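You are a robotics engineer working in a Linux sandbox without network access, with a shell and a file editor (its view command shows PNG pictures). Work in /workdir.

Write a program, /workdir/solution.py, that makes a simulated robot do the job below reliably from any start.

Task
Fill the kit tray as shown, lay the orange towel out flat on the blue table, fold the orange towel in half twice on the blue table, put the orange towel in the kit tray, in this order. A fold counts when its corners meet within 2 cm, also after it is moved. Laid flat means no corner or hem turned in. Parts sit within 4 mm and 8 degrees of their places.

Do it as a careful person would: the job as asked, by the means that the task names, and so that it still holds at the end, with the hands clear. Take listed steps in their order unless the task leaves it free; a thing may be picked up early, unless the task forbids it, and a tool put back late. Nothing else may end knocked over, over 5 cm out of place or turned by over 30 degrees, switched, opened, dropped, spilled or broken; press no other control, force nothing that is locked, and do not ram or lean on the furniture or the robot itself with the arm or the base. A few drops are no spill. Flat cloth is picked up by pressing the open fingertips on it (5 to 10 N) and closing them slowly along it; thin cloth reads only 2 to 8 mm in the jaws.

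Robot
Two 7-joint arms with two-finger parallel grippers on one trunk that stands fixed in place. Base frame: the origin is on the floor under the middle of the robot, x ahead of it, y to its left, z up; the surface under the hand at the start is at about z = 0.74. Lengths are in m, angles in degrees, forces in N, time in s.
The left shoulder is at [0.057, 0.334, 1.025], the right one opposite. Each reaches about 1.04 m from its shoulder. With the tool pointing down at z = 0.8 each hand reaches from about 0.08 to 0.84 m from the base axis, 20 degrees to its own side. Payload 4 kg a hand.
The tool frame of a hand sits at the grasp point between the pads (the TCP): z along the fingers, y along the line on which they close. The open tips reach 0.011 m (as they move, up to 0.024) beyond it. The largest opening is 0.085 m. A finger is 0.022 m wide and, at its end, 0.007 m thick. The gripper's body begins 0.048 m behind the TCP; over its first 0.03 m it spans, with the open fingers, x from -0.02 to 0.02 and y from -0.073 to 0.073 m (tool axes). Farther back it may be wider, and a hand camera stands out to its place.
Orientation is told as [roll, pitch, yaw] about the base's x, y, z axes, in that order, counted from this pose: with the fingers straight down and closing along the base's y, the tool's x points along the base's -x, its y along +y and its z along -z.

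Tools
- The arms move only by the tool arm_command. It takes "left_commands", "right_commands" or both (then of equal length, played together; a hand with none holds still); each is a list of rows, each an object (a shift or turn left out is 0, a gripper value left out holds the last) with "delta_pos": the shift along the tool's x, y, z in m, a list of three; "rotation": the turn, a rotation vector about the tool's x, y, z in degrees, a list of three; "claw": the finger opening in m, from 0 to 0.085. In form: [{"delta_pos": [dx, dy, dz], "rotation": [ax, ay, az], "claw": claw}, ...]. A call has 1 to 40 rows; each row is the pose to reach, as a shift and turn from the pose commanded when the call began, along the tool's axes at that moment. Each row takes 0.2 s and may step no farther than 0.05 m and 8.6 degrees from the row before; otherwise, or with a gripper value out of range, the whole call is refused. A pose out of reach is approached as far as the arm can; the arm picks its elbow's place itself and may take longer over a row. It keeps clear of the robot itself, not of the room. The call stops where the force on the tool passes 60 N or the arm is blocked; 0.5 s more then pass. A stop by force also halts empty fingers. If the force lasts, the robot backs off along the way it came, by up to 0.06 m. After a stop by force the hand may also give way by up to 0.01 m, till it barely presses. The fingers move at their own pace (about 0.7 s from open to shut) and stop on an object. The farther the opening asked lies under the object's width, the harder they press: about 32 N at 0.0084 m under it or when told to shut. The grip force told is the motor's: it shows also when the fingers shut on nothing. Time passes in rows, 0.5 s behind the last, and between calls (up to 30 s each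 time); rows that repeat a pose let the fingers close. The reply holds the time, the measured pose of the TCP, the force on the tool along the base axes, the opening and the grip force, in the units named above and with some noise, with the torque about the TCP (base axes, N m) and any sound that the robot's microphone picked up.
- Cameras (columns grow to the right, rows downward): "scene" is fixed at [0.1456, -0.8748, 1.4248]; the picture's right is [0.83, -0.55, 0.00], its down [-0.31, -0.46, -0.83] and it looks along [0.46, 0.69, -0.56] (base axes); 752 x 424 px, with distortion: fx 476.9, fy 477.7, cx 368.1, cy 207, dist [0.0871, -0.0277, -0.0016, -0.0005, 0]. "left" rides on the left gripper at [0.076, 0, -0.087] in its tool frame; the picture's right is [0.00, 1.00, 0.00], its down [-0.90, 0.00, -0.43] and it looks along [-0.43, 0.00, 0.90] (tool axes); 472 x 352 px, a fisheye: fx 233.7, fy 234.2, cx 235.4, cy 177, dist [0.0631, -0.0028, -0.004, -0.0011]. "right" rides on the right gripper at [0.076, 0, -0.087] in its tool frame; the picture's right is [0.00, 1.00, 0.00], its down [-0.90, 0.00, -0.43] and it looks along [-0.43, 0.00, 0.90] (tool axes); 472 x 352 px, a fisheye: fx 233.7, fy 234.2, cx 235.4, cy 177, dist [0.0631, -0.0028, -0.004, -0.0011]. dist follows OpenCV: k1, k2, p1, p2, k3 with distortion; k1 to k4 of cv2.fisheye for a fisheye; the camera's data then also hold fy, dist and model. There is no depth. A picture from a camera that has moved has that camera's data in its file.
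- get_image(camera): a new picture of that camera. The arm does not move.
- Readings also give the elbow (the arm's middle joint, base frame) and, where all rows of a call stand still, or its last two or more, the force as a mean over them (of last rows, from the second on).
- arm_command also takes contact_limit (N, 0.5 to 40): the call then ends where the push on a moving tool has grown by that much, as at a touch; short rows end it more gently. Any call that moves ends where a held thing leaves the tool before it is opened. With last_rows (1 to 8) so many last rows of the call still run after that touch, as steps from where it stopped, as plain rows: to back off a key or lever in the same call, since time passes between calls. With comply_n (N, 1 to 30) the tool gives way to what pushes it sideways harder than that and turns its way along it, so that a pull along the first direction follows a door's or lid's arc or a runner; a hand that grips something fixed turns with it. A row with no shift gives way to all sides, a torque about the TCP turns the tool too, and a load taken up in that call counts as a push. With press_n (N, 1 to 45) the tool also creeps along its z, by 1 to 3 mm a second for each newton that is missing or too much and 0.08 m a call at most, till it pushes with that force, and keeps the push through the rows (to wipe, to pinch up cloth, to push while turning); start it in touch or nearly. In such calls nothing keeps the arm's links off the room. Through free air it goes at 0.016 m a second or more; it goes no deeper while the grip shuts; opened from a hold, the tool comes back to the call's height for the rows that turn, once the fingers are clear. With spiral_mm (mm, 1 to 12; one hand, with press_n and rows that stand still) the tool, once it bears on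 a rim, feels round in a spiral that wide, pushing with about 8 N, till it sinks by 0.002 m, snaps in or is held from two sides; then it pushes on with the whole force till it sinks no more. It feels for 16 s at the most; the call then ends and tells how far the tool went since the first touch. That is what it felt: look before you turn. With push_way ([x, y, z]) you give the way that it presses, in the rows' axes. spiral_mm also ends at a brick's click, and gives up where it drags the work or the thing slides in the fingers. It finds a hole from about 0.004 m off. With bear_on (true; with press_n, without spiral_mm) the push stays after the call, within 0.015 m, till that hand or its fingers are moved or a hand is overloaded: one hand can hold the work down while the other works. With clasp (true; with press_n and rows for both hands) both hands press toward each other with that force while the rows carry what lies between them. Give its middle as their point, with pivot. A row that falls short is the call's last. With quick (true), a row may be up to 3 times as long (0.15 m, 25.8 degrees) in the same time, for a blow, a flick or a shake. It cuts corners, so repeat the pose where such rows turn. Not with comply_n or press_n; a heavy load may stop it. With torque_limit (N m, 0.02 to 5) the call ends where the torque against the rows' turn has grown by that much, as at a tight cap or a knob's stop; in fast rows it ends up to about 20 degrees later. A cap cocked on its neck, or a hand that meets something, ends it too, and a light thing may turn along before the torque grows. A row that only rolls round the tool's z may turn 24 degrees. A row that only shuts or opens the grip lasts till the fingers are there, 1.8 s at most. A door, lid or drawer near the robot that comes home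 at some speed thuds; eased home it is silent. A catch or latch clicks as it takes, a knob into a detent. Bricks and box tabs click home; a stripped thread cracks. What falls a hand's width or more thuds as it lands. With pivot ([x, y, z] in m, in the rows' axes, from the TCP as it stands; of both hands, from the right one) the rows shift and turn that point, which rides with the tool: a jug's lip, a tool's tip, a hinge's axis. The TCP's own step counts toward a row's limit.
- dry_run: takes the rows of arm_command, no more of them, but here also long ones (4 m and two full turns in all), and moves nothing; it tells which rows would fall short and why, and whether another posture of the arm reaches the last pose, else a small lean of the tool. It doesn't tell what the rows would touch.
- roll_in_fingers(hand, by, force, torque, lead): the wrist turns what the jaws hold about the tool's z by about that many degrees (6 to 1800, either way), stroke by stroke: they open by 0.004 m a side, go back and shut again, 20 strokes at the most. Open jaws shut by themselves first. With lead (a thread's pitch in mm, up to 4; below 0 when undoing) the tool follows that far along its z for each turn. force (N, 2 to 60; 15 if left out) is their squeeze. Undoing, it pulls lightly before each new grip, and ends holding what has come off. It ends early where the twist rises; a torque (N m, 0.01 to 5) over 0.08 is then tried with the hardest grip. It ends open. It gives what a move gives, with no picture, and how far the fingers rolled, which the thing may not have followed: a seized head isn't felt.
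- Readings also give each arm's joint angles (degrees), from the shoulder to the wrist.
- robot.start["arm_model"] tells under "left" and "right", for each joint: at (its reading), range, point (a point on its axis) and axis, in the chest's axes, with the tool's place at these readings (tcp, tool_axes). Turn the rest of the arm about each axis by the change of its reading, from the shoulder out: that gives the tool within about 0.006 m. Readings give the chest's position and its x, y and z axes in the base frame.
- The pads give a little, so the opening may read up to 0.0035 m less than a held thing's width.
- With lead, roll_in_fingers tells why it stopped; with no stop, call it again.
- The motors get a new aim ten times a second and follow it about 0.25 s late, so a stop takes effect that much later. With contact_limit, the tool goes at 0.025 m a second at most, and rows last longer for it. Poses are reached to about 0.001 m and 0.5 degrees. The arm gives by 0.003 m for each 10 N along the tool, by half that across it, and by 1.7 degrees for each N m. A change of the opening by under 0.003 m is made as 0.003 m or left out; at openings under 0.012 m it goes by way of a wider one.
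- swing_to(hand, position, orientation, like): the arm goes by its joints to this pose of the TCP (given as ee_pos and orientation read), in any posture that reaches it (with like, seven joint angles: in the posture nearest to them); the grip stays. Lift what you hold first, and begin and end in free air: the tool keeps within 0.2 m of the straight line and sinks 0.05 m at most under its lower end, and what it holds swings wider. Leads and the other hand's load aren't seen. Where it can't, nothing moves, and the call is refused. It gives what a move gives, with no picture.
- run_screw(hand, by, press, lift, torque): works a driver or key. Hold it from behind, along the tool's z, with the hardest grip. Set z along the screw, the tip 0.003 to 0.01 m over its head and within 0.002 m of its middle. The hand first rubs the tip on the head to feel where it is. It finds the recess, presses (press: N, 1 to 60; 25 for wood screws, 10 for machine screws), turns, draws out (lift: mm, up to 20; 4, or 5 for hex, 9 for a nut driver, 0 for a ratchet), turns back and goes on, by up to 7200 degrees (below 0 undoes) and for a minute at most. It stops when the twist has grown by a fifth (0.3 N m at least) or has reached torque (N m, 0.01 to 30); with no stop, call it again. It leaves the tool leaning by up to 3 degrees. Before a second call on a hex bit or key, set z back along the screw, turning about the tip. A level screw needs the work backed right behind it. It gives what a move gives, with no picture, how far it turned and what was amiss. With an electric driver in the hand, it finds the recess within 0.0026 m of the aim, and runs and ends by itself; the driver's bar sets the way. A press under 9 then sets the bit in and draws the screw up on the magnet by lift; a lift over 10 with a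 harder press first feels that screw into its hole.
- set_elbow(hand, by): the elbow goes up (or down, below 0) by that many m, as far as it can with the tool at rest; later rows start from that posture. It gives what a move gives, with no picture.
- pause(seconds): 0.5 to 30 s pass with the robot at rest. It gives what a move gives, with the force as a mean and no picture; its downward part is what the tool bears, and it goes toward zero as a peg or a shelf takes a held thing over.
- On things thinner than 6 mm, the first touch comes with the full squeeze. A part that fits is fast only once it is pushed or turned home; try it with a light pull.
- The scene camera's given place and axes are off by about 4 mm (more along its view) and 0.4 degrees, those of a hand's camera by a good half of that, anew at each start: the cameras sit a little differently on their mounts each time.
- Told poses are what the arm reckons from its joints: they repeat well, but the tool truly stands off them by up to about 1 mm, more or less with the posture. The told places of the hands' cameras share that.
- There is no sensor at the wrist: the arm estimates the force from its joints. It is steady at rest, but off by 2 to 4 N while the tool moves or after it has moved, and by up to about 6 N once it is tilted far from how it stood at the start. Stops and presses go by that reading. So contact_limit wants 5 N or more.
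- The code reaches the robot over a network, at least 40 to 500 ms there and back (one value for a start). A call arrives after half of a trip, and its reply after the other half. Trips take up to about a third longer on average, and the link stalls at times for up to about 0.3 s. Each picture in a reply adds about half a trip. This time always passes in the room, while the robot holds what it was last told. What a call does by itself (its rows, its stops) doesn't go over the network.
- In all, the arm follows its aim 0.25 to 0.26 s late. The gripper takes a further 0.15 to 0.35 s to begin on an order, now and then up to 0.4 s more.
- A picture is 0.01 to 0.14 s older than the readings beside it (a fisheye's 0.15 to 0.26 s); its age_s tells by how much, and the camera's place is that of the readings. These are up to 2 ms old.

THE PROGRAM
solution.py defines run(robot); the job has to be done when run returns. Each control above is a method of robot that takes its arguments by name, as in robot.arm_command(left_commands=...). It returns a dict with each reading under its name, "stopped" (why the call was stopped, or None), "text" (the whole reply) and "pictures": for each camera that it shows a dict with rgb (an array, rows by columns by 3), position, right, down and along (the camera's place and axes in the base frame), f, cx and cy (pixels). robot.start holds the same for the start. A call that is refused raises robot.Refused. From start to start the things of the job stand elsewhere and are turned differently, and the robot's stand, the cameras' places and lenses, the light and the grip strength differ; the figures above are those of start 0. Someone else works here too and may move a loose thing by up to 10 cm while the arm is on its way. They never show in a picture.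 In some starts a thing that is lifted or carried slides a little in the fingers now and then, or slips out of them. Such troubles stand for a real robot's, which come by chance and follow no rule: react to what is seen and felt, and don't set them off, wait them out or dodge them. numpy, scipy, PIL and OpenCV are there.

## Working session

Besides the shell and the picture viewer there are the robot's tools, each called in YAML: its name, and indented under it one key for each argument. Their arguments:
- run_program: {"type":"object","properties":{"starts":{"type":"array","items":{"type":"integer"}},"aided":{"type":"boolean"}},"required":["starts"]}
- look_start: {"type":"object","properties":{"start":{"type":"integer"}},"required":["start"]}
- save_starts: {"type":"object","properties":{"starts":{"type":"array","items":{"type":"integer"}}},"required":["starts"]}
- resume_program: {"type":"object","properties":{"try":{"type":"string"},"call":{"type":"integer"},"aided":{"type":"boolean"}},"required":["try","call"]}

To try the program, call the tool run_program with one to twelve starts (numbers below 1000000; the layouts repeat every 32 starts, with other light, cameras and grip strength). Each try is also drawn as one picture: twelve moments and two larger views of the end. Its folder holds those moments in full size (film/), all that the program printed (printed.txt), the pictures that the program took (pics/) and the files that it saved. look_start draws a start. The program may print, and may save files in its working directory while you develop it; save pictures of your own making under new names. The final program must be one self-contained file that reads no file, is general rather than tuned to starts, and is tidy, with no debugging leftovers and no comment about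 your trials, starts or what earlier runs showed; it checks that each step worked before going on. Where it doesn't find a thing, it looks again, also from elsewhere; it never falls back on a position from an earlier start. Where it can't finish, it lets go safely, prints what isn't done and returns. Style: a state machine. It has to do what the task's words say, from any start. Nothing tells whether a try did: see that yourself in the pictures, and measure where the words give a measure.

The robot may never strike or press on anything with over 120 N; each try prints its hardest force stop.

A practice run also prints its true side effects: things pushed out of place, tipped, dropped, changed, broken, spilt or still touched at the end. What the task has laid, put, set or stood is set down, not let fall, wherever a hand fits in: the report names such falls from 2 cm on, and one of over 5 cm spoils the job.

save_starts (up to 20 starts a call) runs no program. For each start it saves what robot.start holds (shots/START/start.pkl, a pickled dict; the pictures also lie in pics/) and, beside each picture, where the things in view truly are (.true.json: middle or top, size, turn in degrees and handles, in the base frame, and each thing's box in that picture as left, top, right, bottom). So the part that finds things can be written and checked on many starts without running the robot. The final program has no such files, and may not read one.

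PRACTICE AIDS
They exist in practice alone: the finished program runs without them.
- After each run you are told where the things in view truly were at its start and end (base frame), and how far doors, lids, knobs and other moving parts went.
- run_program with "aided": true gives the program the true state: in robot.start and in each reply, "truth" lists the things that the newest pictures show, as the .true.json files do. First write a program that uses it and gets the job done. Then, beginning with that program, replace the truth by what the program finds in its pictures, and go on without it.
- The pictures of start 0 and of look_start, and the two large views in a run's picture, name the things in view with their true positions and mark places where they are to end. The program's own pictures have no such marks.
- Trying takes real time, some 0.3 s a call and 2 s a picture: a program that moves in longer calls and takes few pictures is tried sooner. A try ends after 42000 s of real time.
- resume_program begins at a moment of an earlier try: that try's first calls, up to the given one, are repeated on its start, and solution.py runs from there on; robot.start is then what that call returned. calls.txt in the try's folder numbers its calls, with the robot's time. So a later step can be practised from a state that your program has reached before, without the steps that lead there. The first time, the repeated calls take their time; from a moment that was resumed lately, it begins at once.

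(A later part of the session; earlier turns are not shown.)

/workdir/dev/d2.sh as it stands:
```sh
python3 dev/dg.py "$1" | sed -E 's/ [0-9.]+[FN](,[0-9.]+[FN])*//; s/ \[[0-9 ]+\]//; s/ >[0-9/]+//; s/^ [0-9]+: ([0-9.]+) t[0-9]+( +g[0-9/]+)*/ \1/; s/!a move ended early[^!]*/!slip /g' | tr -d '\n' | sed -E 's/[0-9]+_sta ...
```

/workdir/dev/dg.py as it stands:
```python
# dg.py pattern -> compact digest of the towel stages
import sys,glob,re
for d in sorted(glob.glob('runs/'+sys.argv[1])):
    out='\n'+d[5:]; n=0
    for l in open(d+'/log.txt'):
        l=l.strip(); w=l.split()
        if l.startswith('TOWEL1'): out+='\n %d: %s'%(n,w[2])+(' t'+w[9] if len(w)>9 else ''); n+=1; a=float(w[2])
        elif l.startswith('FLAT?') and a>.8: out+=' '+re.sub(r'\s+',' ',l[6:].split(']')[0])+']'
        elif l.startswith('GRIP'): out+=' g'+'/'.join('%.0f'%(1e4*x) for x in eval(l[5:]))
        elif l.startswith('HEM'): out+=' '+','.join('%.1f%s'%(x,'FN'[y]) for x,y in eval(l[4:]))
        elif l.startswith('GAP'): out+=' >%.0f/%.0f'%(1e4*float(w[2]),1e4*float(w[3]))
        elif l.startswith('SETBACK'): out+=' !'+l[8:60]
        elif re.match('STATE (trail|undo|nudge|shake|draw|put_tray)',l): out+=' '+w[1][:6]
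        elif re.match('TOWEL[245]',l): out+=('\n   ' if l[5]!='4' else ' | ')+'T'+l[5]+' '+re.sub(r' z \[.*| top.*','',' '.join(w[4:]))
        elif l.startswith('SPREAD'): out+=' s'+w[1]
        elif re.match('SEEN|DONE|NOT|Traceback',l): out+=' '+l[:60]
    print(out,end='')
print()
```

run_program:
  starts: [267,269,270,271,272,273,274,275,276,277,278,280]
  aided: true

```text
start 267: the program ran to its end; ended at 908 s after 368 calls; force stops 0; side effects: none; picture: runs/108_start267/film.png
truly, at the start (base frame, m): gloss bottle middle [0.476, 0.16, 0.798], turned -176.0 degrees; rain repellent bottle middle [0.718, 0.434, 0.783], turned -135.0 degrees; scent vial middle [0.625, 0.462, 0.773], turned -76.0 degrees; wax pot middle [0.52, 0.34, 0.764], turned -53.0 degrees; applicator block middle [0.517, 0.249, 0.766], turned -134.0 degrees; orange towel middle [0.679, 0.124, 0.76], its own corners [[0.727, 0.196, 0.744], [0.765, 0.055, 0.744], [0.653, -0.015, 0.752], [0.59, 0.248, 0.743]], 36% lying open; blue table top [0.794, -0.06, 0.74], turned -90.0 degrees; kit tray top [0.595, -0.395, 0.744], turned -90.0 degrees
truly, at the end (base frame, m): gloss bottle middle [0.761, -0.298, 0.806], turned 140.0 degrees; rain repellent bottle middle [0.761, -0.346, 0.791], turned -154.0 degrees; scent vial middle [0.76, -0.385, 0.781], turned -113.0 degrees; wax pot middle [0.759, -0.437, 0.772], turned -68.0 degrees; applicator block middle [0.759, -0.494, 0.774], turned 90.0 degrees; orange towel middle [0.596, -0.365, 0.756], its own corners [[0.683, -0.421, 0.768], [0.684, -0.428, 0.747], [0.685, -0.438, 0.748], [0.686, -0.436, 0.759]], 26% lying open; blue table top [0.794, -0.06, 0.74], turned -90.0 degrees; kit tray top [0.603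, -0.393, 0.744], turned -90.0 degrees; wheel nut middle [0.54, -1.0, 0.755], turned -90.0 degrees; folded t-shirt middle [0.665, 0.928, 0.769], turned -89.0 degrees; folded t-shirt middle [0.661, 0.918, 0.749], turned -91.0 degrees; wheel nut middle [0.635, -0.99, 0.755], turned -90.0 degrees
Setback in insert_part: the scent vial does not go into its pocket
Done: the tray is filled, and the towel lies folded in it.

start 269: the program ran to its end; ended at 1767 s after 713 calls; force stops 0; side effects: none; picture: runs/108_start269/film.png
truly, at the start (base frame, m): gloss bottle middle [0.512, 0.421, 0.798], turned -148.0 degrees; rain repellent bottle middle [0.579, 0.376, 0.783], turned -33.0 degrees; scent vial middle [0.576, 0.486, 0.773], turned -163.0 degrees; wax pot middle [0.519, 0.203, 0.764], turned 9.0 degrees; applicator block middle [0.66, 0.535, 0.766], turned 7.0 degrees; orange towel middle [0.747, 0.222, 0.761], its own corners [[0.809, 0.298, 0.745], [0.834, 0.156, 0.743], [0.751, 0.086, 0.758], [0.658, 0.362, 0.743]], 35% lying open; blue table top [0.844, -0.01, 0.74], turned -90.0 degrees; kit tray top [0.645, -0.345, 0.744], turned -90.0 degrees
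truly, at the end (base frame, m): gloss bottle middle [0.802, -0.253, 0.806], turned 152.0 degrees; rain repellent bottle middle [0.802, -0.302, 0.791], turned -35.0 degrees; scent vial middle [0.804, -0.344, 0.781], turned -178.0 degrees; wax pot middle [0.804, -0.395, 0.772], turned 10.0 degrees; applicator block middle [0.806, -0.451, 0.774], turned -89.0 degrees; orange towel middle [0.641, -0.323, 0.756], its own corners [[0.723, -0.387, 0.765], [0.72, -0.401, 0.758], [0.722, -0.399, 0.752], [0.724, -0.4, 0.747]], 26% lying open; blue table top [0.844, -0.01, 0.74], turned -90.0 degrees; kit tray top [0.647, -0.354, 0.744], turned -89.0 degrees; wheel nut middle [0.59, -0.95, 0.755], turned -90.0 degrees
Setback in spread_towel: a move ended early (stopped in row 10 (right hand): the held thing left the tool; the commanded pose is now the measured one)
Done: the tray is filled, and the towel lies folded in it.

start 270: the program ran to its end; ended at 1289 s after 555 calls; force stops 0; side effects: none; picture: runs/108_start270/film.png
truly, at the start (base frame, m): gloss bottle middle [0.485, -0.045, 0.798], turned -96.0 degrees; rain repellent bottle middle [0.72, 0.401, 0.783], turned 45.0 degrees; scent vial middle [0.511, 0.31, 0.773], turned 19.0 degrees; wax pot middle [0.674, 0.282, 0.764], turned 23.0 degrees; applicator block middle [0.603, 0.214, 0.766], turned -167.0 degrees; orange towel middle [0.634, 0.036, 0.76], its own corners [[0.698, 0.1, 0.745], [0.712, -0.045, 0.744], [0.601, -0.1, 0.757], [0.564, 0.162, 0.743]], 35% lying open; blue table top [0.744, -0.11, 0.74], turned -90.0 degrees; kit tray top [0.545, -0.445, 0.744], turned -90.0 degrees
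truly, at the end (base frame, m): gloss bottle middle [0.702, -0.347, 0.806], turned -125.0 degrees; rain repellent bottle middle [0.702, -0.395, 0.791], turned -115.0 degrees; scent vial middle [0.702, -0.435, 0.781], turned 50.0 degrees; wax pot middle [0.701, -0.487, 0.772], turned -115.0 degrees; applicator block middle [0.702, -0.543, 0.774], turned 90.0 degrees; orange towel middle [0.547, -0.434, 0.755], its own corners [[0.631, -0.496, 0.747], [0.625, -0.507, 0.767], [0.629, -0.511, 0.754], [0.626, -0.516, 0.747]], 26% lying open; blue table top [0.744, -0.11, 0.74], turned -90.0 degrees; kit tray top [0.545, -0.444, 0.744], turned -90.0 degrees; folded t-shirt middle [0.615, 0.878, 0.769], turned -89.0 degrees; folded t-shirt middle [0.611, 0.868, 0.749], turned -91.0 degrees; wheel nut middle [0.49, -1.05, 0.755], turned -90.0 degrees; wheel nut middle [0.585, -1.04, 0.755], turned -90.0 degrees
Setback in pick_towel_up: a move ended early (stopped in row 3 (right hand): the held thing left the tool; the commanded pose is now the measured one)
Done: the tray is filled, and the towel lies folded in it.

start 271: the program ran to its end; ended at 2128 s after 881 calls; force stops 0; side effects: none; picture: runs/108_start271/film.png
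truly, at the start (base frame, m): gloss bottle middle [0.513, 0.045, 0.798], turned 87.0 degrees; rain repellent bottle middle [0.501, 0.458, 0.783], turned -32.0 degrees; scent vial middle [0.589, 0.422, 0.773], turned -170.0 degrees; wax pot middle [0.491, 0.214, 0.764], turned 89.0 degrees; applicator block middle [0.698, 0.484, 0.766], turned -35.0 degrees; orange towel middle [0.671, 0.072, 0.76], its own corners [[0.719, 0.143, 0.744], [0.756, 0.001, 0.744], [0.656, -0.064, 0.743], [0.579, 0.229, 0.743]], 36% lying open; blue table top [0.794, -0.06, 0.74], turned -90.0 degrees; kit tray top [0.595, -0.395, 0.744], turned -90.0 degrees; kit tray middle [0.63, -0.395, 0.756], turned -90.0 degrees
truly, at the end (base frame, m): gloss bottle middle [0.793, -0.418, 0.806], turned 50.0 degrees; rain repellent bottle middle [0.797, -0.465, 0.791], turned -38.0 degrees; scent vial middle [0.8, -0.506, 0.781], turned 146.0 degrees; wax pot middle [0.804, -0.558, 0.772], turned 74.0 degrees; applicator block middle [0.807, -0.614, 0.774], turned -86.0 degrees; orange towel middle [0.537, 0.02, 0.744], its own corners [[0.447, 0.179, 0.743], [0.509, -0.037, 0.743], [0.617, -0.212, 0.747], [0.748, 0.108, 0.746]], 85% lying open; blue table top [0.794, -0.06, 0.74], turned -90.0 degrees; kit tray top [0.644, -0.525, 0.744], turned -86.0 degrees; kit tray middle [0.679, -0.523, 0.756], turned -86.0 degrees
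Setback in insert_part: the scent vial does not go into its pocket

start 272: the program ran to its end; ended at 1054 s after 469 calls; force stops 0; side effects: none; picture: runs/108_start272/film.png
truly, at the start (base frame, m): gloss bottle middle [0.517, 0.497, 0.798], turned -119.0 degrees; rain repellent bottle middle [0.601, 0.395, 0.783], turned -161.0 degrees; scent vial middle [0.721, 0.452, 0.773], turned -92.0 degrees; wax pot middle [0.7, 0.385, 0.764], turned -12.0 degrees; applicator block middle [0.495, 0.307, 0.766], turned 150.0 degrees; orange towel middle [0.719, 0.194, 0.76], its own corners [[0.757, 0.282, 0.744], [0.819, 0.148, 0.746], [0.757, 0.075, 0.743], [0.593, 0.315, 0.743]], 35% lying open; blue table top [0.794, -0.01, 0.74], turned -90.0 degrees; kit tray top [0.595, -0.345, 0.744], turned -90.0 degrees
truly, at the end (base frame, m): gloss bottle middle [0.754, -0.248, 0.806], turned -179.0 degrees; rain repellent bottle middle [0.753, -0.295, 0.791], turned -155.0 degrees; scent vial middle [0.753, -0.336, 0.781], turned -116.0 degrees; wax pot middle [0.753, -0.387, 0.772], turned -140.0 degrees; applicator block middle [0.753, -0.445, 0.774], turned 90.0 degrees; orange towel middle [0.593, -0.333, 0.756], its own corners [[0.675, -0.4, 0.765], [0.67, -0.405, 0.747], [0.676, -0.409, 0.75], [0.677, -0.412, 0.755]], 26% lying open; blue table top [0.794, -0.01, 0.74], turned -90.0 degrees; kit tray top [0.596, -0.344, 0.744], turned -90.0 degrees; wheel nut middle [0.54, -0.95, 0.755], turned -90.0 degrees; wheel nut middle [0.635, -0.94, 0.755], turned -90.0 degrees; folded t-shirt middle [0.665, 0.978, 0.769], turned -89.0 degrees; folded t-shirt middle [0.661, 0.968, 0.749], turned -91.0 degrees
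Done: the tray is filled, and the towel lies folded in it.

start 273: the program ran to its end; ended at 679 s after 307 calls; force stops 0; side effects: none; picture: runs/108_start273/film.png
truly, at the start (base frame, m): gloss bottle middle [0.651, 0.308, 0.798], turned -83.0 degrees; rain repellent bottle middle [0.529, 0.196, 0.783], turned 178.0 degrees; scent vial middle [0.717, 0.123, 0.773], turned -160.0 degrees; wax pot middle [0.503, 0.105, 0.764], turned -97.0 degrees; applicator block middle [0.739, 0.393, 0.766], turned -135.0 degrees; orange towel middle [0.706, -0.001, 0.76], its own corners [[0.722, 0.058, 0.743], [0.811, -0.032, 0.748], [0.75, -0.125, 0.743], [0.57, 0.11, 0.743]], 35% lying open; blue table top [0.794, -0.16, 0.74], turned -90.0 degrees; kit tray top [0.595, -0.495, 0.744], turned -90.0 degrees
truly, at the end (base frame, m): gloss bottle middle [0.754, -0.395, 0.806], turned -128.0 degrees; rain repellent bottle middle [0.754, -0.443, 0.791], turned -167.0 degrees; scent vial middle [0.753, -0.484, 0.781], turned -130.0 degrees; wax pot middle [0.754, -0.536, 0.772], turned 157.0 degrees; applicator block middle [0.754, -0.593, 0.774], turned 90.0 degrees; orange towel middle [0.59, -0.462, 0.756], its own corners [[0.674, -0.525, 0.768], [0.673, -0.525, 0.747], [0.676, -0.537, 0.747], [0.677, -0.537, 0.755]], 25% lying open; blue table top [0.794, -0.16, 0.74], turned -90.0 degrees; kit tray top [0.597, -0.493, 0.744], turned -90.0 degrees; folded t-shirt middle [0.665, 0.828, 0.769], turned -89.0 degrees; folded t-shirt middle [0.661, 0.818, 0.749], turned -91.0 degrees
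Done: the tray is filled, and the towel lies folded in it.

start 274: the program ran to its end; ended at 1303 s after 547 calls; force stops 0; side effects: none; picture: runs/108_start274/film.png
truly, at the start (base frame, m): gloss bottle middle [0.488, 0.161, 0.798], turned 3.0 degrees; rain repellent bottle middle [0.457, 0.005, 0.783], turned 8.0 degrees; scent vial middle [0.707, 0.235, 0.773], turned 18.0 degrees; wax pot middle [0.713, 0.159, 0.764], turned 24.0 degrees; applicator block middle [0.434, 0.297, 0.766], turned 177.0 degrees; orange towel middle [0.607, -0.036, 0.76], its own corners [[0.657, 0.05, 0.745], [0.707, -0.083, 0.745], [0.635, -0.171, 0.758], [0.482, 0.088, 0.743]], 36% lying open; blue table top [0.744, -0.21, 0.74], turned -90.0 degrees; kit tray top [0.545, -0.545, 0.744], turned -90.0 degrees
truly, at the end (base frame, m): gloss bottle middle [0.703, -0.448, 0.806], turned -57.0 degrees; rain repellent bottle middle [0.702, -0.497, 0.791], turned -98.0 degrees; scent vial middle [0.702, -0.537, 0.781], turned -138.0 degrees; wax pot middle [0.703, -0.588, 0.772], turned 39.0 degrees; applicator block middle [0.492, -0.041, 0.76], turned 153.0 degrees; orange towel middle [0.607, -0.036, 0.76], its own corners [[0.657, 0.05, 0.745], [0.707, -0.083, 0.745], [0.639, -0.169, 0.755], [0.474, 0.083, 0.743]], 37% lying open; blue table top [0.744, -0.21, 0.74], turned -90.0 degrees; kit tray top [0.545, -0.545, 0.744], turned -90.0 degrees; folded t-shirt middle [0.615, 0.778, 0.769], turned -89.0 degrees; folded t-shirt middle [0.611, 0.768, 0.749], turned -91.0 degrees
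Setback in carry_part: a move ended early (stopped in row 22 (right hand): the held thing left the tool; the commanded pose is now the measured one)
Setback in nudge_part: no hand gets at the applicator block
Setback in nudge_part: no hand gets at the applicator block
Setback in nudge_part: no hand gets at the applicator block
Setback in nudge_part: no hand gets at the applicator block
Setback in nudge_part: no hand gets at the applicator block
Setback in nudge_part: no hand gets at the applicator block
Setback in nudge_part: no hand gets at the applicator block
Setback in nudge_part: no hand gets at the applicator block
Setback in nudge_part: no hand gets at the applicator block
Setback in nudge_part: no hand gets at the applicator block
Setback in nudge_part: no hand gets at the applicator block
Setback in nudge_part: no hand gets at the applicator block
Setback in nudge_part: no hand gets at the applicator block
Setback in nudge_part: no hand gets at the applicator block
Setback in nudge_part: no hand gets at the applicator block
Setback in nudge_part: no hand gets at the applicator block
Setback in nudge_part: no hand gets at the applicator block
Setback in nudge_part: no hand gets at the applicator block
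Setback in nudge_part: no hand gets at the applicator block
Not done: put the applicator block into its pocket; lay the towel out flat; fold the towel twice; put the towel into the tray.

start 275: the program ran to its end; ended at 1411 s after 578 calls; force stops 0; side effects: none; picture: runs/108_start275/film.png
truly, at the start (base frame, m): gloss bottle middle [0.495, 0.375, 0.798], turned 127.0 degrees; rain repellent bottle middle [0.503, 0.475, 0.783], turned 171.0 degrees; scent vial middle [0.714, 0.417, 0.773], turned -12.0 degrees; wax pot middle [0.62, 0.416, 0.764], turned -41.0 degrees; applicator block middle [0.485, 0.053, 0.766], turned -54.0 degrees; orange towel middle [0.625, 0.18, 0.76], its own corners [[0.665, 0.256, 0.743], [0.72, 0.123, 0.746], [0.622, 0.044, 0.743], [0.524, 0.33, 0.743]], 36% lying open; blue table top [0.744, -0.01, 0.74], turned -90.0 degrees; kit tray top [0.545, -0.345, 0.744], turned -90.0 degrees
truly, at the end (base frame, m): gloss bottle middle [0.711, -0.247, 0.806], turned 75.0 degrees; rain repellent bottle middle [0.711, -0.295, 0.791], turned 156.0 degrees; scent vial middle [0.711, -0.336, 0.781], turned 85.0 degrees; wax pot middle [0.71, -0.389, 0.772], turned 137.0 degrees; applicator block middle [0.709, -0.444, 0.774], turned 89.0 degrees; orange towel middle [0.542, -0.309, 0.756], its own corners [[0.629, -0.369, 0.76], [0.62, -0.382, 0.747], [0.613, -0.39, 0.75], [0.622, -0.383, 0.752]], 25% lying open; blue table top [0.744, -0.01, 0.74], turned -90.0 degrees; kit tray top [0.553, -0.342, 0.744], turned -91.0 degrees; wheel nut middle [0.49, -0.95, 0.755], turned -90.0 degrees; wheel nut middle [0.585, -0.94, 0.755], turned -90.0 degrees
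Setback in insert_part: the scent vial does not go into its pocket
Setback in carry_part: a move ended early (stopped in row 21 (right hand): the held thing left the tool; the commanded pose is now the measured one)
Setback in carry_part: a move ended early (stopped in row 5 (right hand): the held thing left the tool; the commanded pose is now the measured one)
Done: the tray is filled, and the towel lies folded in it.

start 276: the program ran to its end; ended at 991 s after 433 calls; force stops 0; side effects: none; picture: runs/108_start276/film.png
truly, at the start (base frame, m): gloss bottle middle [0.525, 0.296, 0.798], turned 134.0 degrees; rain repellent bottle middle [0.483, 0.167, 0.783], turned -44.0 degrees; scent vial middle [0.743, 0.309, 0.773], turned 57.0 degrees; wax pot middle [0.52, 0.467, 0.764], turned 48.0 degrees; applicator block middle [0.644, 0.341, 0.766], turned 132.0 degrees; orange towel middle [0.712, 0.057, 0.759], its own corners [[0.752, 0.111, 0.743], [0.792, -0.021, 0.744], [0.706, -0.078, 0.754], [0.628, 0.207, 0.743]], 35% lying open; blue table top [0.794, -0.11, 0.74], turned -90.0 degrees; kit tray top [0.595, -0.445, 0.744], turned -90.0 degrees
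truly, at the end (base frame, m): gloss bottle middle [0.752, -0.348, 0.806], turned 82.0 degrees; rain repellent bottle middle [0.753, -0.395, 0.791], turned -29.0 degrees; scent vial middle [0.753, -0.437, 0.781], turned -85.0 degrees; wax pot middle [0.753, -0.488, 0.772], turned -147.0 degrees; applicator block middle [0.753, -0.544, 0.774], turned 90.0 degrees; orange towel middle [0.594, -0.44, 0.755], its own corners [[0.684, -0.495, 0.766], [0.679, -0.505, 0.747], [0.681, -0.51, 0.751], [0.688, -0.511, 0.757]], 26% lying open; blue table top [0.794, -0.11, 0.74], turned -90.0 degrees; kit tray top [0.596, -0.445, 0.744], turned -90.0 degrees; folded t-shirt middle [0.665, 0.878, 0.769], turned -89.0 degrees; folded t-shirt middle [0.661, 0.868, 0.749], turned -91.0 degrees; wheel nut middle [0.54, -1.05, 0.755], turned -90.0 degrees
Setback in insert_part: the gloss bottle does not go into its pocket
Setback in carry_part: a move ended early (stopped in row 34 (right hand): the held thing left the tool; the commanded pose is now the measured one)
Setback in insert_part: the applicator block does not go into its pocket
Done: the tray is filled, and the towel lies folded in it.

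start 277: the program ran to its end; ended at 885 s after 383 calls; force stops 0; side effects: none; picture: runs/108_start277/film.png
truly, at the start (base frame, m): gloss bottle middle [0.413, 0.459, 0.798], turned -123.0 degrees; rain repellent bottle middle [0.799, 0.456, 0.783], turned -136.0 degrees; scent vial middle [0.615, 0.501, 0.773], turned -89.0 degrees; wax pot middle [0.441, 0.196, 0.764], turned -108.0 degrees; applicator block middle [0.554, 0.516, 0.766], turned 6.0 degrees; orange towel middle [0.649, 0.238, 0.759], its own corners [[0.712, 0.305, 0.745], [0.726, 0.159, 0.743], [0.618, 0.103, 0.757], [0.581, 0.401, 0.743]], 36% lying open; blue table top [0.744, 0.04, 0.74], turned -90.0 degrees; kit tray top [0.545, -0.295, 0.744], turned -90.0 degrees; kit tray middle [0.58, -0.295, 0.756], turned -90.0 degrees
truly, at the end (base frame, m): gloss bottle middle [0.701, -0.198, 0.806], turned 136.0 degrees; rain repellent bottle middle [0.702, -0.246, 0.791], turned -129.0 degrees; scent vial middle [0.702, -0.286, 0.781], turned -79.0 degrees; wax pot middle [0.701, -0.34, 0.772], turned 131.0 degrees; applicator block middle [0.702, -0.396, 0.774], turned -90.0 degrees; orange towel middle [0.545, -0.265, 0.756], its own corners [[0.625, -0.332, 0.767], [0.626, -0.334, 0.747], [0.626, -0.343, 0.748], [0.625, -0.346, 0.753]], 26% lying open; blue table top [0.744, 0.04, 0.74], turned -90.0 degrees; kit tray top [0.545, -0.295, 0.744], turned -90.0 degrees; wheel nut middle [0.49, -0.9, 0.755], turned -90.0 degrees; wheel nut middle [0.585, -0.89, 0.755], turned -90.0 degrees; folded t-shirt middle [0.615, 1.028, 0.769], turned -89.0 degrees; folded t-shirt middle [0.611, 1.018, 0.749], turned -91.0 degrees
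Setback in insert_part: the gloss bottle does not go into its pocket
Done: the tray is filled, and the towel lies folded in it.

start 278: the program ran to its end; ended at 735 s after 333 calls; force stops 0; side effects: none; picture: runs/108_start278/film.png
truly, at the start (base frame, m): gloss bottle middle [0.564, 0.503, 0.798], turned 42.0 degrees; rain repellent bottle middle [0.431, 0.039, 0.783], turned -162.0 degrees; scent vial middle [0.722, 0.331, 0.773], turned 173.0 degrees; wax pot middle [0.441, 0.295, 0.764], turned 84.0 degrees; applicator block middle [0.435, 0.13, 0.766], turned 73.0 degrees; orange towel middle [0.661, 0.164, 0.759], its own corners [[0.724, 0.226, 0.743], [0.72, 0.072, 0.743], [0.623, 0.039, 0.743], [0.618, 0.335, 0.743]], 36% lying open; blue table top [0.744, -0.06, 0.74], turned -90.0 degrees; kit tray top [0.545, -0.395, 0.744], turned -90.0 degrees
truly, at the end (base frame, m): gloss bottle middle [0.704, -0.298, 0.806], turned -19.0 degrees; rain repellent bottle middle [0.705, -0.345, 0.791], turned 158.0 degrees; scent vial middle [0.704, -0.387, 0.781], turned 15.0 degrees; wax pot middle [0.704, -0.439, 0.772], turned -36.0 degrees; applicator block middle [0.704, -0.495, 0.774], turned -90.0 degrees; orange towel middle [0.548, -0.391, 0.756], its own corners [[0.632, -0.449, 0.769], [0.636, -0.454, 0.747], [0.635, -0.464, 0.749], [0.636, -0.464, 0.755]], 26% lying open; blue table top [0.744, -0.06, 0.74], turned -90.0 degrees; kit tray top [0.547, -0.395, 0.744], turned -90.0 degrees; wheel nut middle [0.49, -1.0, 0.755], turned -90.0 degrees; folded t-shirt middle [0.615, 0.928, 0.769], turned -89.0 degrees; folded t-shirt middle [0.611, 0.918, 0.749], turned -91.0 degrees; wheel nut middle [0.585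, -0.99, 0.755], turned -90.0 degrees
Setback in carry_part: a move ended early (stopped in row 28 (right hand): the held thing left the tool; the commanded pose is now the measured one)
Done: the tray is filled, and the towel lies folded in it.

start 280: the program ran to its end; ended at 1138 s after 461 calls; force stops 0; side effects: none; picture: runs/108_start280/film.png
truly, at the start (base frame, m): gloss bottle middle [0.407, 0.291, 0.798], turned 96.0 degrees; rain repellent bottle middle [0.626, 0.417, 0.783], turned 86.0 degrees; scent vial middle [0.423, 0.41, 0.773], turned -96.0 degrees; wax pot middle [0.444, 0.22, 0.764], turned -79.0 degrees; applicator block middle [0.731, 0.197, 0.766], turned 101.0 degrees; orange towel middle [0.668, 0.114, 0.759], its own corners [[0.709, 0.177, 0.743], [0.752, 0.041, 0.743], [0.653, -0.019, 0.743], [0.564, 0.273, 0.743]], 39% lying open; blue table top [0.744, -0.11, 0.74], turned -90.0 degrees; kit tray top [0.545, -0.445, 0.744], turned -90.0 degrees; kit tray middle [0.58, -0.445, 0.756], turned -90.0 degrees
truly, at the end (base frame, m): gloss bottle middle [0.705, -0.349, 0.806], turned 34.0 degrees; rain repellent bottle middle [0.704, -0.397, 0.791], turned 51.0 degrees; scent vial middle [0.704, -0.437, 0.781], turned -65.0 degrees; wax pot middle [0.704, -0.49, 0.772], turned 170.0 degrees; applicator block middle [0.705, -0.545, 0.774], turned -90.0 degrees; orange towel middle [0.551, -0.434, 0.755], its own corners [[0.626, -0.51, 0.764], [0.63, -0.499, 0.747], [0.632, -0.515, 0.747], [0.63, -0.518, 0.751]], 26% lying open; blue table top [0.744, -0.11, 0.74], turned -90.0 degrees; kit tray top [0.547, -0.446, 0.744], turned -90.0 degrees; folded t-shirt middle [0.615, 0.878, 0.769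], turned -89.0 degrees; folded t-shirt middle [0.611, 0.868, 0.749], turned -91.0 degrees; wheel nut middle [0.49, -1.05, 0.755], turned -90.0 degrees; wheel nut middle [0.585, -1.04, 0.755], turned -90.0 degrees
Setback in carry_part: a move ended early (stopped in row 26 (right hand): the held thing left the tool; the commanded pose is now the measured one)
Setback in insert_part: the wax pot does not go into its pocket
Setback in carry_part: a move ended early (stopped in row 27 (right hand): the held thing left the tool; the commanded pose is now the measured one)
Done: the tray is filled, and the towel lies folded in it.
```

```bash
cd /workdir && sh dev/d2.sh "108_*"
```

```text
267 !V1 !the scent vial does not go into its pocket 0.34 0.98   T2 359 178 L (4 -14) R (-1 -3) s0.0 s12.0 g99 | T4 178 180 (2 -11) (4 -13) (5 -10) MAX 14 s14.6 g112 | T4 178 179 (4 -13) (-1 -15) (-2 -9) MAX 15 g125   T5 189 179 (1 -15) (0 -17) (0 -7) MAX 17 s19.
269 !V1 0.34 0.98   T2 360 176 L (-0 -15) R (-6 -1) s6.1 s12.0 g134 | T4 183 181 (-1 -14) (6 -11) (12 -10) MAX 16 s19.4 g147   T5 189 185 (-5 -14) (0 -12) (3 -5) MAX 15 shake_ g61 trail_ 0.27 0.40 trail_ 0.43 !slip  0.39 0.99   T2 356 176 L (-1 -13) R (-0 -2) s0.0 s12.0 g102 | T4 176 185 (-0 -8) (-1 -13) (-1 -12) MAX 13 s14.0 g128   T5 189 189 (-2 -9) (-4 -12) (-12 -3) MAX 13 shake_ g51 trail_ 0.38 0.50 0.53 0.99   T2 362 176 L (-6 -19) R (-9 2) s9.1 s22.5 undo_f g80/83 0.46 0.50 0.50 0.99   T2 360 178 L (-4 -13) R (-8 7) s11.4 s13.0 g112 | T4 182 182 (-5 -13) (-1 -11) (6 -17) MAX 18 s17.7 g131   T5 187 183 (-3 -14) (-1 -12) (1 -13) MAX 14 s16.
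270 !V0 0.35 0.98   T2 360 178 L (9 -14) R (-0 -1) s1.0 s10.2 g101 | T4 183 176 (9 -16) (12 -12) (12 -11) MAX 18 s21.6 shake_ g84 trail_ 0.34 !slip  0.36 0.58 0.57 0.36 trail_ 0.44 0.88 0.99   T2 361 175 L (5 -12) R (-4 1) s1.4 s11.0 g68 | T4 178 177 (14 -5) (11 -14) (12 -11) MAX 18 s19.8 g108 | T4 181 177 (2 0) (-7 -3) (7 -11) MAX 16 g116 | T4 181 178 (5 -5) (1 -15) (2 -4) MAX 15 g112   T5 185 181 (4 -4) (1 -9) (6 11) MAX 21 s11.
271 !V1 !the scent vial does not go into its pocket 0.34 0.95 0.96   T2 357 174 L (-0 -13) R (-1 -2) s1.0 s10.0 g75 | T4 180 173 (2 -14) (2 -14) (3 -11) MAX 14 s14.0 g108 | T4 182 174 (-0 -17) (-4 -14) (-4 -8) MAX 17 g112 | T4 182 173 (1 -16) (-3 -15) (-4 -10) MAX 16 g108   T5 189 181 (-1 -17) (-2 -19) (-5 0) MAX 19 s20.0 shake_ g56 trail_ 0.47 0.46 0.51 trail_ 0.38 0.87 0.94 0.96   T2 356 182 L (31 -5) R (9 2) s1.4 s2.2 g100 | T4 180 189 (31 -16) (13 -10) (4 -12) MAX 34 s37.2 shake_ g36 trail_ 0.44 0.50 0.52 0.95 0.96   T2 359 172 L (-1 -12) R (-2 -2) s2.2 s10.0 g81 | T4 179 175 (-4 -15) (-0 -11) (2 -8) MAX 16 s15.0 g104 | T4 179 174 (-4 -16) (-8 -13) (-3 -7) MAX 16 g120   T5 187 178 (-3 -21) (-2 -17) (2 -11) MAX 21 s21.2 shake_ g52 trail_ 0.34 0.41 trail_ 0.38 0.44 0.40 trail_ 0.
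272 !V0 0.34 0.94 0.96   T2 356 174 L (-1 -6) R (-3 -5) s1.0 s5.1 g129 | T4 180 176 (-5 -22) (-2 -19) (-0 -13) MAX 23 s20.0 shake_ g65 trail_ 0.24 0.68 0.96   T2 353 176 L (-2 -9) R (2 4) s4.1 s9.1 g141 | T4 172 182 (-1 -12) (4 -11) (0 -14) MAX 14 s14.6 g144   T5 186 180 (2 -12) (1 -9) (-5 -5) MAX 12 s14.
273 !V1 0.34 0.96   T2 357 177 L (4 -17) R (-1 -2) s0.0 s15.1 g108 | T4 178 178 (1 -10) (4 -9) (6 -7) MAX 10 s12.2 g127   T5 190 180 (2 -12) (1 -12) (-1 0) MAX 13 s14.
274 !V0 !slip !no hand gets at the applicator block nudge_ !no hand gets at the applicator block nudge_ !no hand gets at the applicator block nudge_ !no hand gets at the applicator block nudge_ !no hand gets at the applicator block nudge_ !no hand gets at the applicator block nudge_ !no hand gets at the applicator block nudge_ !no hand gets at the applicator block nudge_ !no hand gets at the applicator block nudge_ !no hand gets at the applicator block nudge_ !no hand gets at the applicator block nudge_ !no hand gets at the applicator block nudge_ !no hand gets at the applicator block nudge_ !no hand gets at the applicator block nudge_ !no hand gets at the applicator block nudge_ !no hand gets at the applicator block nudge_ !no hand gets at the applicator block nudge_ !no hand gets at the applicator block nudge_ !no hand gets at the applicator block
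275 !V1 !the scent vial does not go into its pocket !slip !slip  0.35 0.97   T2 360 177 L (3 -13) R (-0 -3) s1.0 s12.0 g81 | T4 182 176 (-0 -12) (3 -13) (3 -10) MAX 13 s15.1 g116 | T4 184 175 (1 -15) (-2 -14) (-3 -8) MAX 15 g128   T5 190 183 (-3 -18) (-7 -17) (-11 -11) MAX 18 s20.0 shake_ g52 trail_ 0.28 0.67 0.97   T2 358 178 L (1 -16) R (-8 2) s10.4 s15.0 g72 | T4 177 186 (2 -10) (-6 -16) (2 -18) MAX 18 s18.1 g107 | T4 177 189 (-3 -10) (-14 -14) (-3 -14) MAX 20 g107 | T4 177 188 (-4 -11) (-13 -17) (-4 -15) MAX 22 g125   T5 187 190 (-7 -14) (-16 -21) (-9 -13) MAX 26 s14.
276 !V0 !the gloss bottle does not go into its pocket !slip !the applicator block does not go into its pocket 0.34 0.96   T2 360 175 L (3 -13) R (-2 -1) s1.0 s12.0 g124 | T4 178 177 (1 -11) (-2 -15) (1 -14) MAX 15 s16.0 g144   T5 182 180 (2 -16) (-5 -14) (-6 -9) MAX 16 s18.
277 !V1 !the gloss bottle does not go into its pocket 0.35 0.97   T2 358 177 L (1 -14) R (-1 0) s1.0 s12.0 g104 | T4 183 177 (-0 -14) (2 -12) (3 -11) MAX 14 s15.0 g112 | T4 185 175 (0 -14) (-1 -14) (-2 -11) MAX 14 g124   T5 194 182 (0 -14) (1 -11) (1 -2) MAX 14 s18.
278 !V0 !slip  0.34 0.97   T2 361 178 L (4 -17) R (-2 -3) s0.0 s15.0 g80 | T4 179 178 (4 -9) (-1 -13) (1 -10) MAX 13 s14.0 g133   T5 186 182 (2 -15) (1 -15) (3 -5) MAX 16 s19.
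280 !V0 !slip !the wax pot does not go into its pocket !slip  0.38 0.96   T2 360 178 L (5 -14) R (-0 -1) s0.0 s12.0 g137 | T4 180 177 (7 -12) (10 -11) (11 -10) MAX 15 s16.6 g124   T5 191 181 (4 -8) (6 -5) (4 11) MAX 19 s13.0
```

```bash
cd /workdir && sed -n 292,452p src/f_job.py
```

```text
    def survey(self):
        """Looks over the whole table."""
        robot, table = self.robot, self.table
        self.checkpoint, shift = self.survey, self.variation
        targets = {"left": table.point(0.22 + shift, table.left_end - 0.18 + shift),
                   "right": self.tray.point(-0.1 + shift, 0.0)}
        views = robot.look({hand: robot.viewpoint(hand, targets[hand], 0.44) for hand in HANDS})
        farther_in = targets["left"] - 0.27 * unit(table.ahead + 90)
        views += robot.look({"left": robot.viewpoint("left", farther_in, 0.44, turn=20)})
        self.see_tray(views)
        self.towel = Towel(table, table.ahead, views, layers=1)
        seen = {kind: part for kind in KIT
                if kind not in self.filled and (part := find_part(kind, views, table, self.tray))}
        self.loose.update(seen)
        check_part(self, seen, "survey")
        return self.choose_move if self.wanted in seen else self.search_tray

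    def search_tray(self):
        """Looks into the tray at a slant, as a dark cap does not show against its floor."""
        spot = self.tray.point(-0.12 + self.variation, 0.0)
        views = self.robot.look_round(nearer_hand(spot), spot, 0.28, (-45, 45), OBLIQUELY)
        part = find_part(self.wanted, views, self.table, self.tray)
        if not part:
            raise Setback(f"the {self.wanted.name} is not in sight")
        self.loose[self.wanted] = part
        return self.choose_move

    def choose_move(self):
        """Looks closely at the next part, and ticks it off or plans its next move."""
        kind, rough = self.wanted, self.loose[self.wanted].middle
        views = self.robot.look_round(nearer_hand(rough), at_height(rough, 0.77), 0.25, (-45, 45), OBLIQUELY)
        part = find_part(kind, views, self.table, self.tray)
        if not part:
            raise Setback(f"the {kind.name} is not where it was")
        self.loose[kind] = part
        check_part(self, part, "close" + " SEATED" * part.is_seated)
        if part.is_seated:
            self.filled.append(self.loose.pop(kind).kind)
            self.tries, self.transfer, self.failed_poses = 0, None, []
            return self.survey if self.wanted else self.put_tray_back if self.tray_home else self.inspect_towel
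        self.tries += 1
        pockets = [self.tray.pocket(kind) for kind in KIT]
        if max(flat_distance(pocket, SHOULDER[nearer_hand(pocket)]) for pocket in pockets) > FARTHEST_POCKET:
            return self.draw_tray_nearer
        self.transfer = plan_transfer(part, self.tray, self.terrain(without=kind))
        if not self.transfer:
            return self.nudge_part
        log("PLAN", self.transfer.grasp.hand, self.transfer.grasp.pose, self.transfer.place, self.transfer.cost, self.transfer.into_pocket)
        return self.pick_part

    def look_at_tray(self):
        target = self.tray.point(-0.08, self.variation)
        if not self.see_tray(self.robot.look_round(nearer_hand(self.tray.origin), target, 0.3, (0,))):
            raise Setback("the tray is not in sight")

    def slide_tray(self, goal):
        """Takes the tray by its left wall, and slides it over the table."""
        robot, hand = self.robot, nearer_hand(goal.origin)
        start, end = (reaching(hand, tray.point(-0.16, Tray.HALF_WIDTH - Tray.WALL / 2, TABLE_Z + 0.015), tray.ahead)
                      for tray in (self.tray, goal))
        robot.make_way_for(hand)
        robot.travel({hand: start.shifted(0.04 * UP)}, claw=0.03)
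        robot.move({hand: [start]}, step=0.005, contact_limit=10)
        robot.stay([hand], [0.012, 0.002, None])
        self.tray = goal
        robot.follow({hand: [end]}, step=0.005, contact_limit=15)
        robot.stay([hand], [0.03, None])
        robot.rise(hand)

    def draw_tray_nearer(self):
        self.tray_home = self.tray_home or self.tray
        nearer = unit(azimuth(SHOULDER[nearer_hand(self.tray.origin)] - self.tray.bed_middle))
        self.slide_tray(replace(self.tray, origin=self.tray.origin + 0.08 * nearer))
        self.look_at_tray()
        return self.choose_move

    def put_tray_back(self):
        self.checkpoint = self.put_tray_back
        self.look_at_tray()
        if np.linalg.norm(self.tray.bed_corners() - self.tray_home.bed_corners(), axis=1).max() < 0.02:
            return self.inspect_towel
        self.tries += 1
        self.slide_tray(self.tray_home)
        return self.put_tray_back

    def nudge_part(self):
        robot, kind = self.robot, self.wanted
        nudge = plan_nudge(self.loose[kind], self.tray, self.terrain(without=kind))
        if not nudge:
            raise Setback(f"no hand gets at the {kind.name}")
        hand, start = nudge.grasp.hand, nudge.grasp.pose
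        robot.make_way_for(hand)
        robot.travel({hand: start.shifted(0.012 * UP)}, claw=NUDGE_OPENING)
        robot.lower_until_touch(hand, 0.03)
        stroke = [robot.pose(hand).shifted(nudge.place.p - start.p)] * 3
        robot.follow({hand: stroke}, step=0.002, press_n=6, push_way=(-UP @ start.axes).tolist())
        return self.choose_move

    def look_again(self, hand, part):
        """The part as it shows from just above. If it does not, it has to be found twice at the same place."""
        self.robot.stay([hand], [None])
        match = Match(part.kind, self.robot.view(hand), self.tray)
        seen = refine(part, [match], step=0.002)
        check_part(self, seen, "again q%.2f" % match.quality(seen))
        if match.quality(seen) > 0.1 and flat_distance(seen.middle, part.middle) < 0.012:
            return seen
        if self.doubted and flat_distance(self.doubted.middle, part.middle) < 0.005:
            return part
        self.doubted = part
        raise Setback(f"the {part.kind.name} seems to have moved")

    def pick_part(self):
        robot, grasp = self.robot, self.transfer.grasp
        hand, kind = grasp.hand, self.wanted
        robot.make_way_for(hand)
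        lift = UP * (grasp.part.points[:, 2].max() + 0.04 - grasp.pose.p[2])
        robot.travel({hand: grasp.pose.shifted(lift)}, claw=grasp.span + 0.03)
        part = self.look_again(hand, grasp.part)
        turn = Rotation.from_matrix(part.axes @ grasp.part.axes.T)
        pose = Pose(part.middle + turn.apply(grasp.pose.p - grasp.part.middle),
                    grasp.pose.head + turn.as_rotvec(degrees=True)[2], grasp.pose.tilt)
        robot.move({hand: [pose.shifted(lift - 0.008 * UP)] * 2}, claw=grasp.opening)
        robot.move({hand: [pose]}, step=0.01, contact_limit=12)
        pose = robot.pose(hand)
        robot.stay([hand], [grasp.span + 0.004, grasp.span - 0.010, None])
        if not grasp.is_held_at(robot.width(hand)):
            robot.stay([hand], [grasp.opening, None])
            raise Setback(f"the fingers did not close on the {kind.name}")
        centring = pose.axes[:, 1] * ((pose.p - part.middle) @ pose.axes[:, 1])
        self.held = Grasp(hand, pose, part.moved(*centring))
        return self.carry_part

    def check_hold(self):
        if not self.held.is_held_at(self.robot.width(self.held.hand)):
            raise Setback(f"the {self.wanted.name} has slipped out")

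    def carry_part(self):
        robot, grasp, place = self.robot, self.held, self.transfer.place
        path = carry_path(grasp, grasp.pose, place, self.terrain(without=self.wanted))
        log("CARRY", len(path), np.round([p.p[2] - grasp.pose.p[2] for p in path[::3]], 3))
        robot.move({grasp.hand: path}, step=0.025)
        self.check_hold()
        return self.insert_part if self.transfer.into_pocket else self.set_part_down

    def let_part_go(self):
        """Opens the fingers as far as the neighbours allow, and draws them up."""
        self.check_hold()
        robot, grasp, terrain = self.robot, self.held, self.terrain(without=self.wanted)
        pose = robot.pose(grasp.hand)
        roomy = (play for play in (0.02, 0.012, 0.007)
                 if terrain.overlap(pose.p + hand_points(grasp.span + play) @ pose.axes.T, 0.002) < 0.003)
        robot.stay([grasp.hand], [grasp.span + next(roomy, POCKET_PLAY), None])
        self.loose[self.wanted], self.held = grasp.carried_to(pose), None
        robot.move({grasp.hand: [robot.pose(grasp.hand).raised_to(TRAVEL_Z)]}, step=0.025)

    def set_part_down(self):
        hand = self.held.hand
        self.robot.move({hand: [self.transfer.place.shifted(0.013 * UP)]}, step=0.015)
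        self.robot.lower_until_touch(hand, 0.025)
        self.let_part_go()
```

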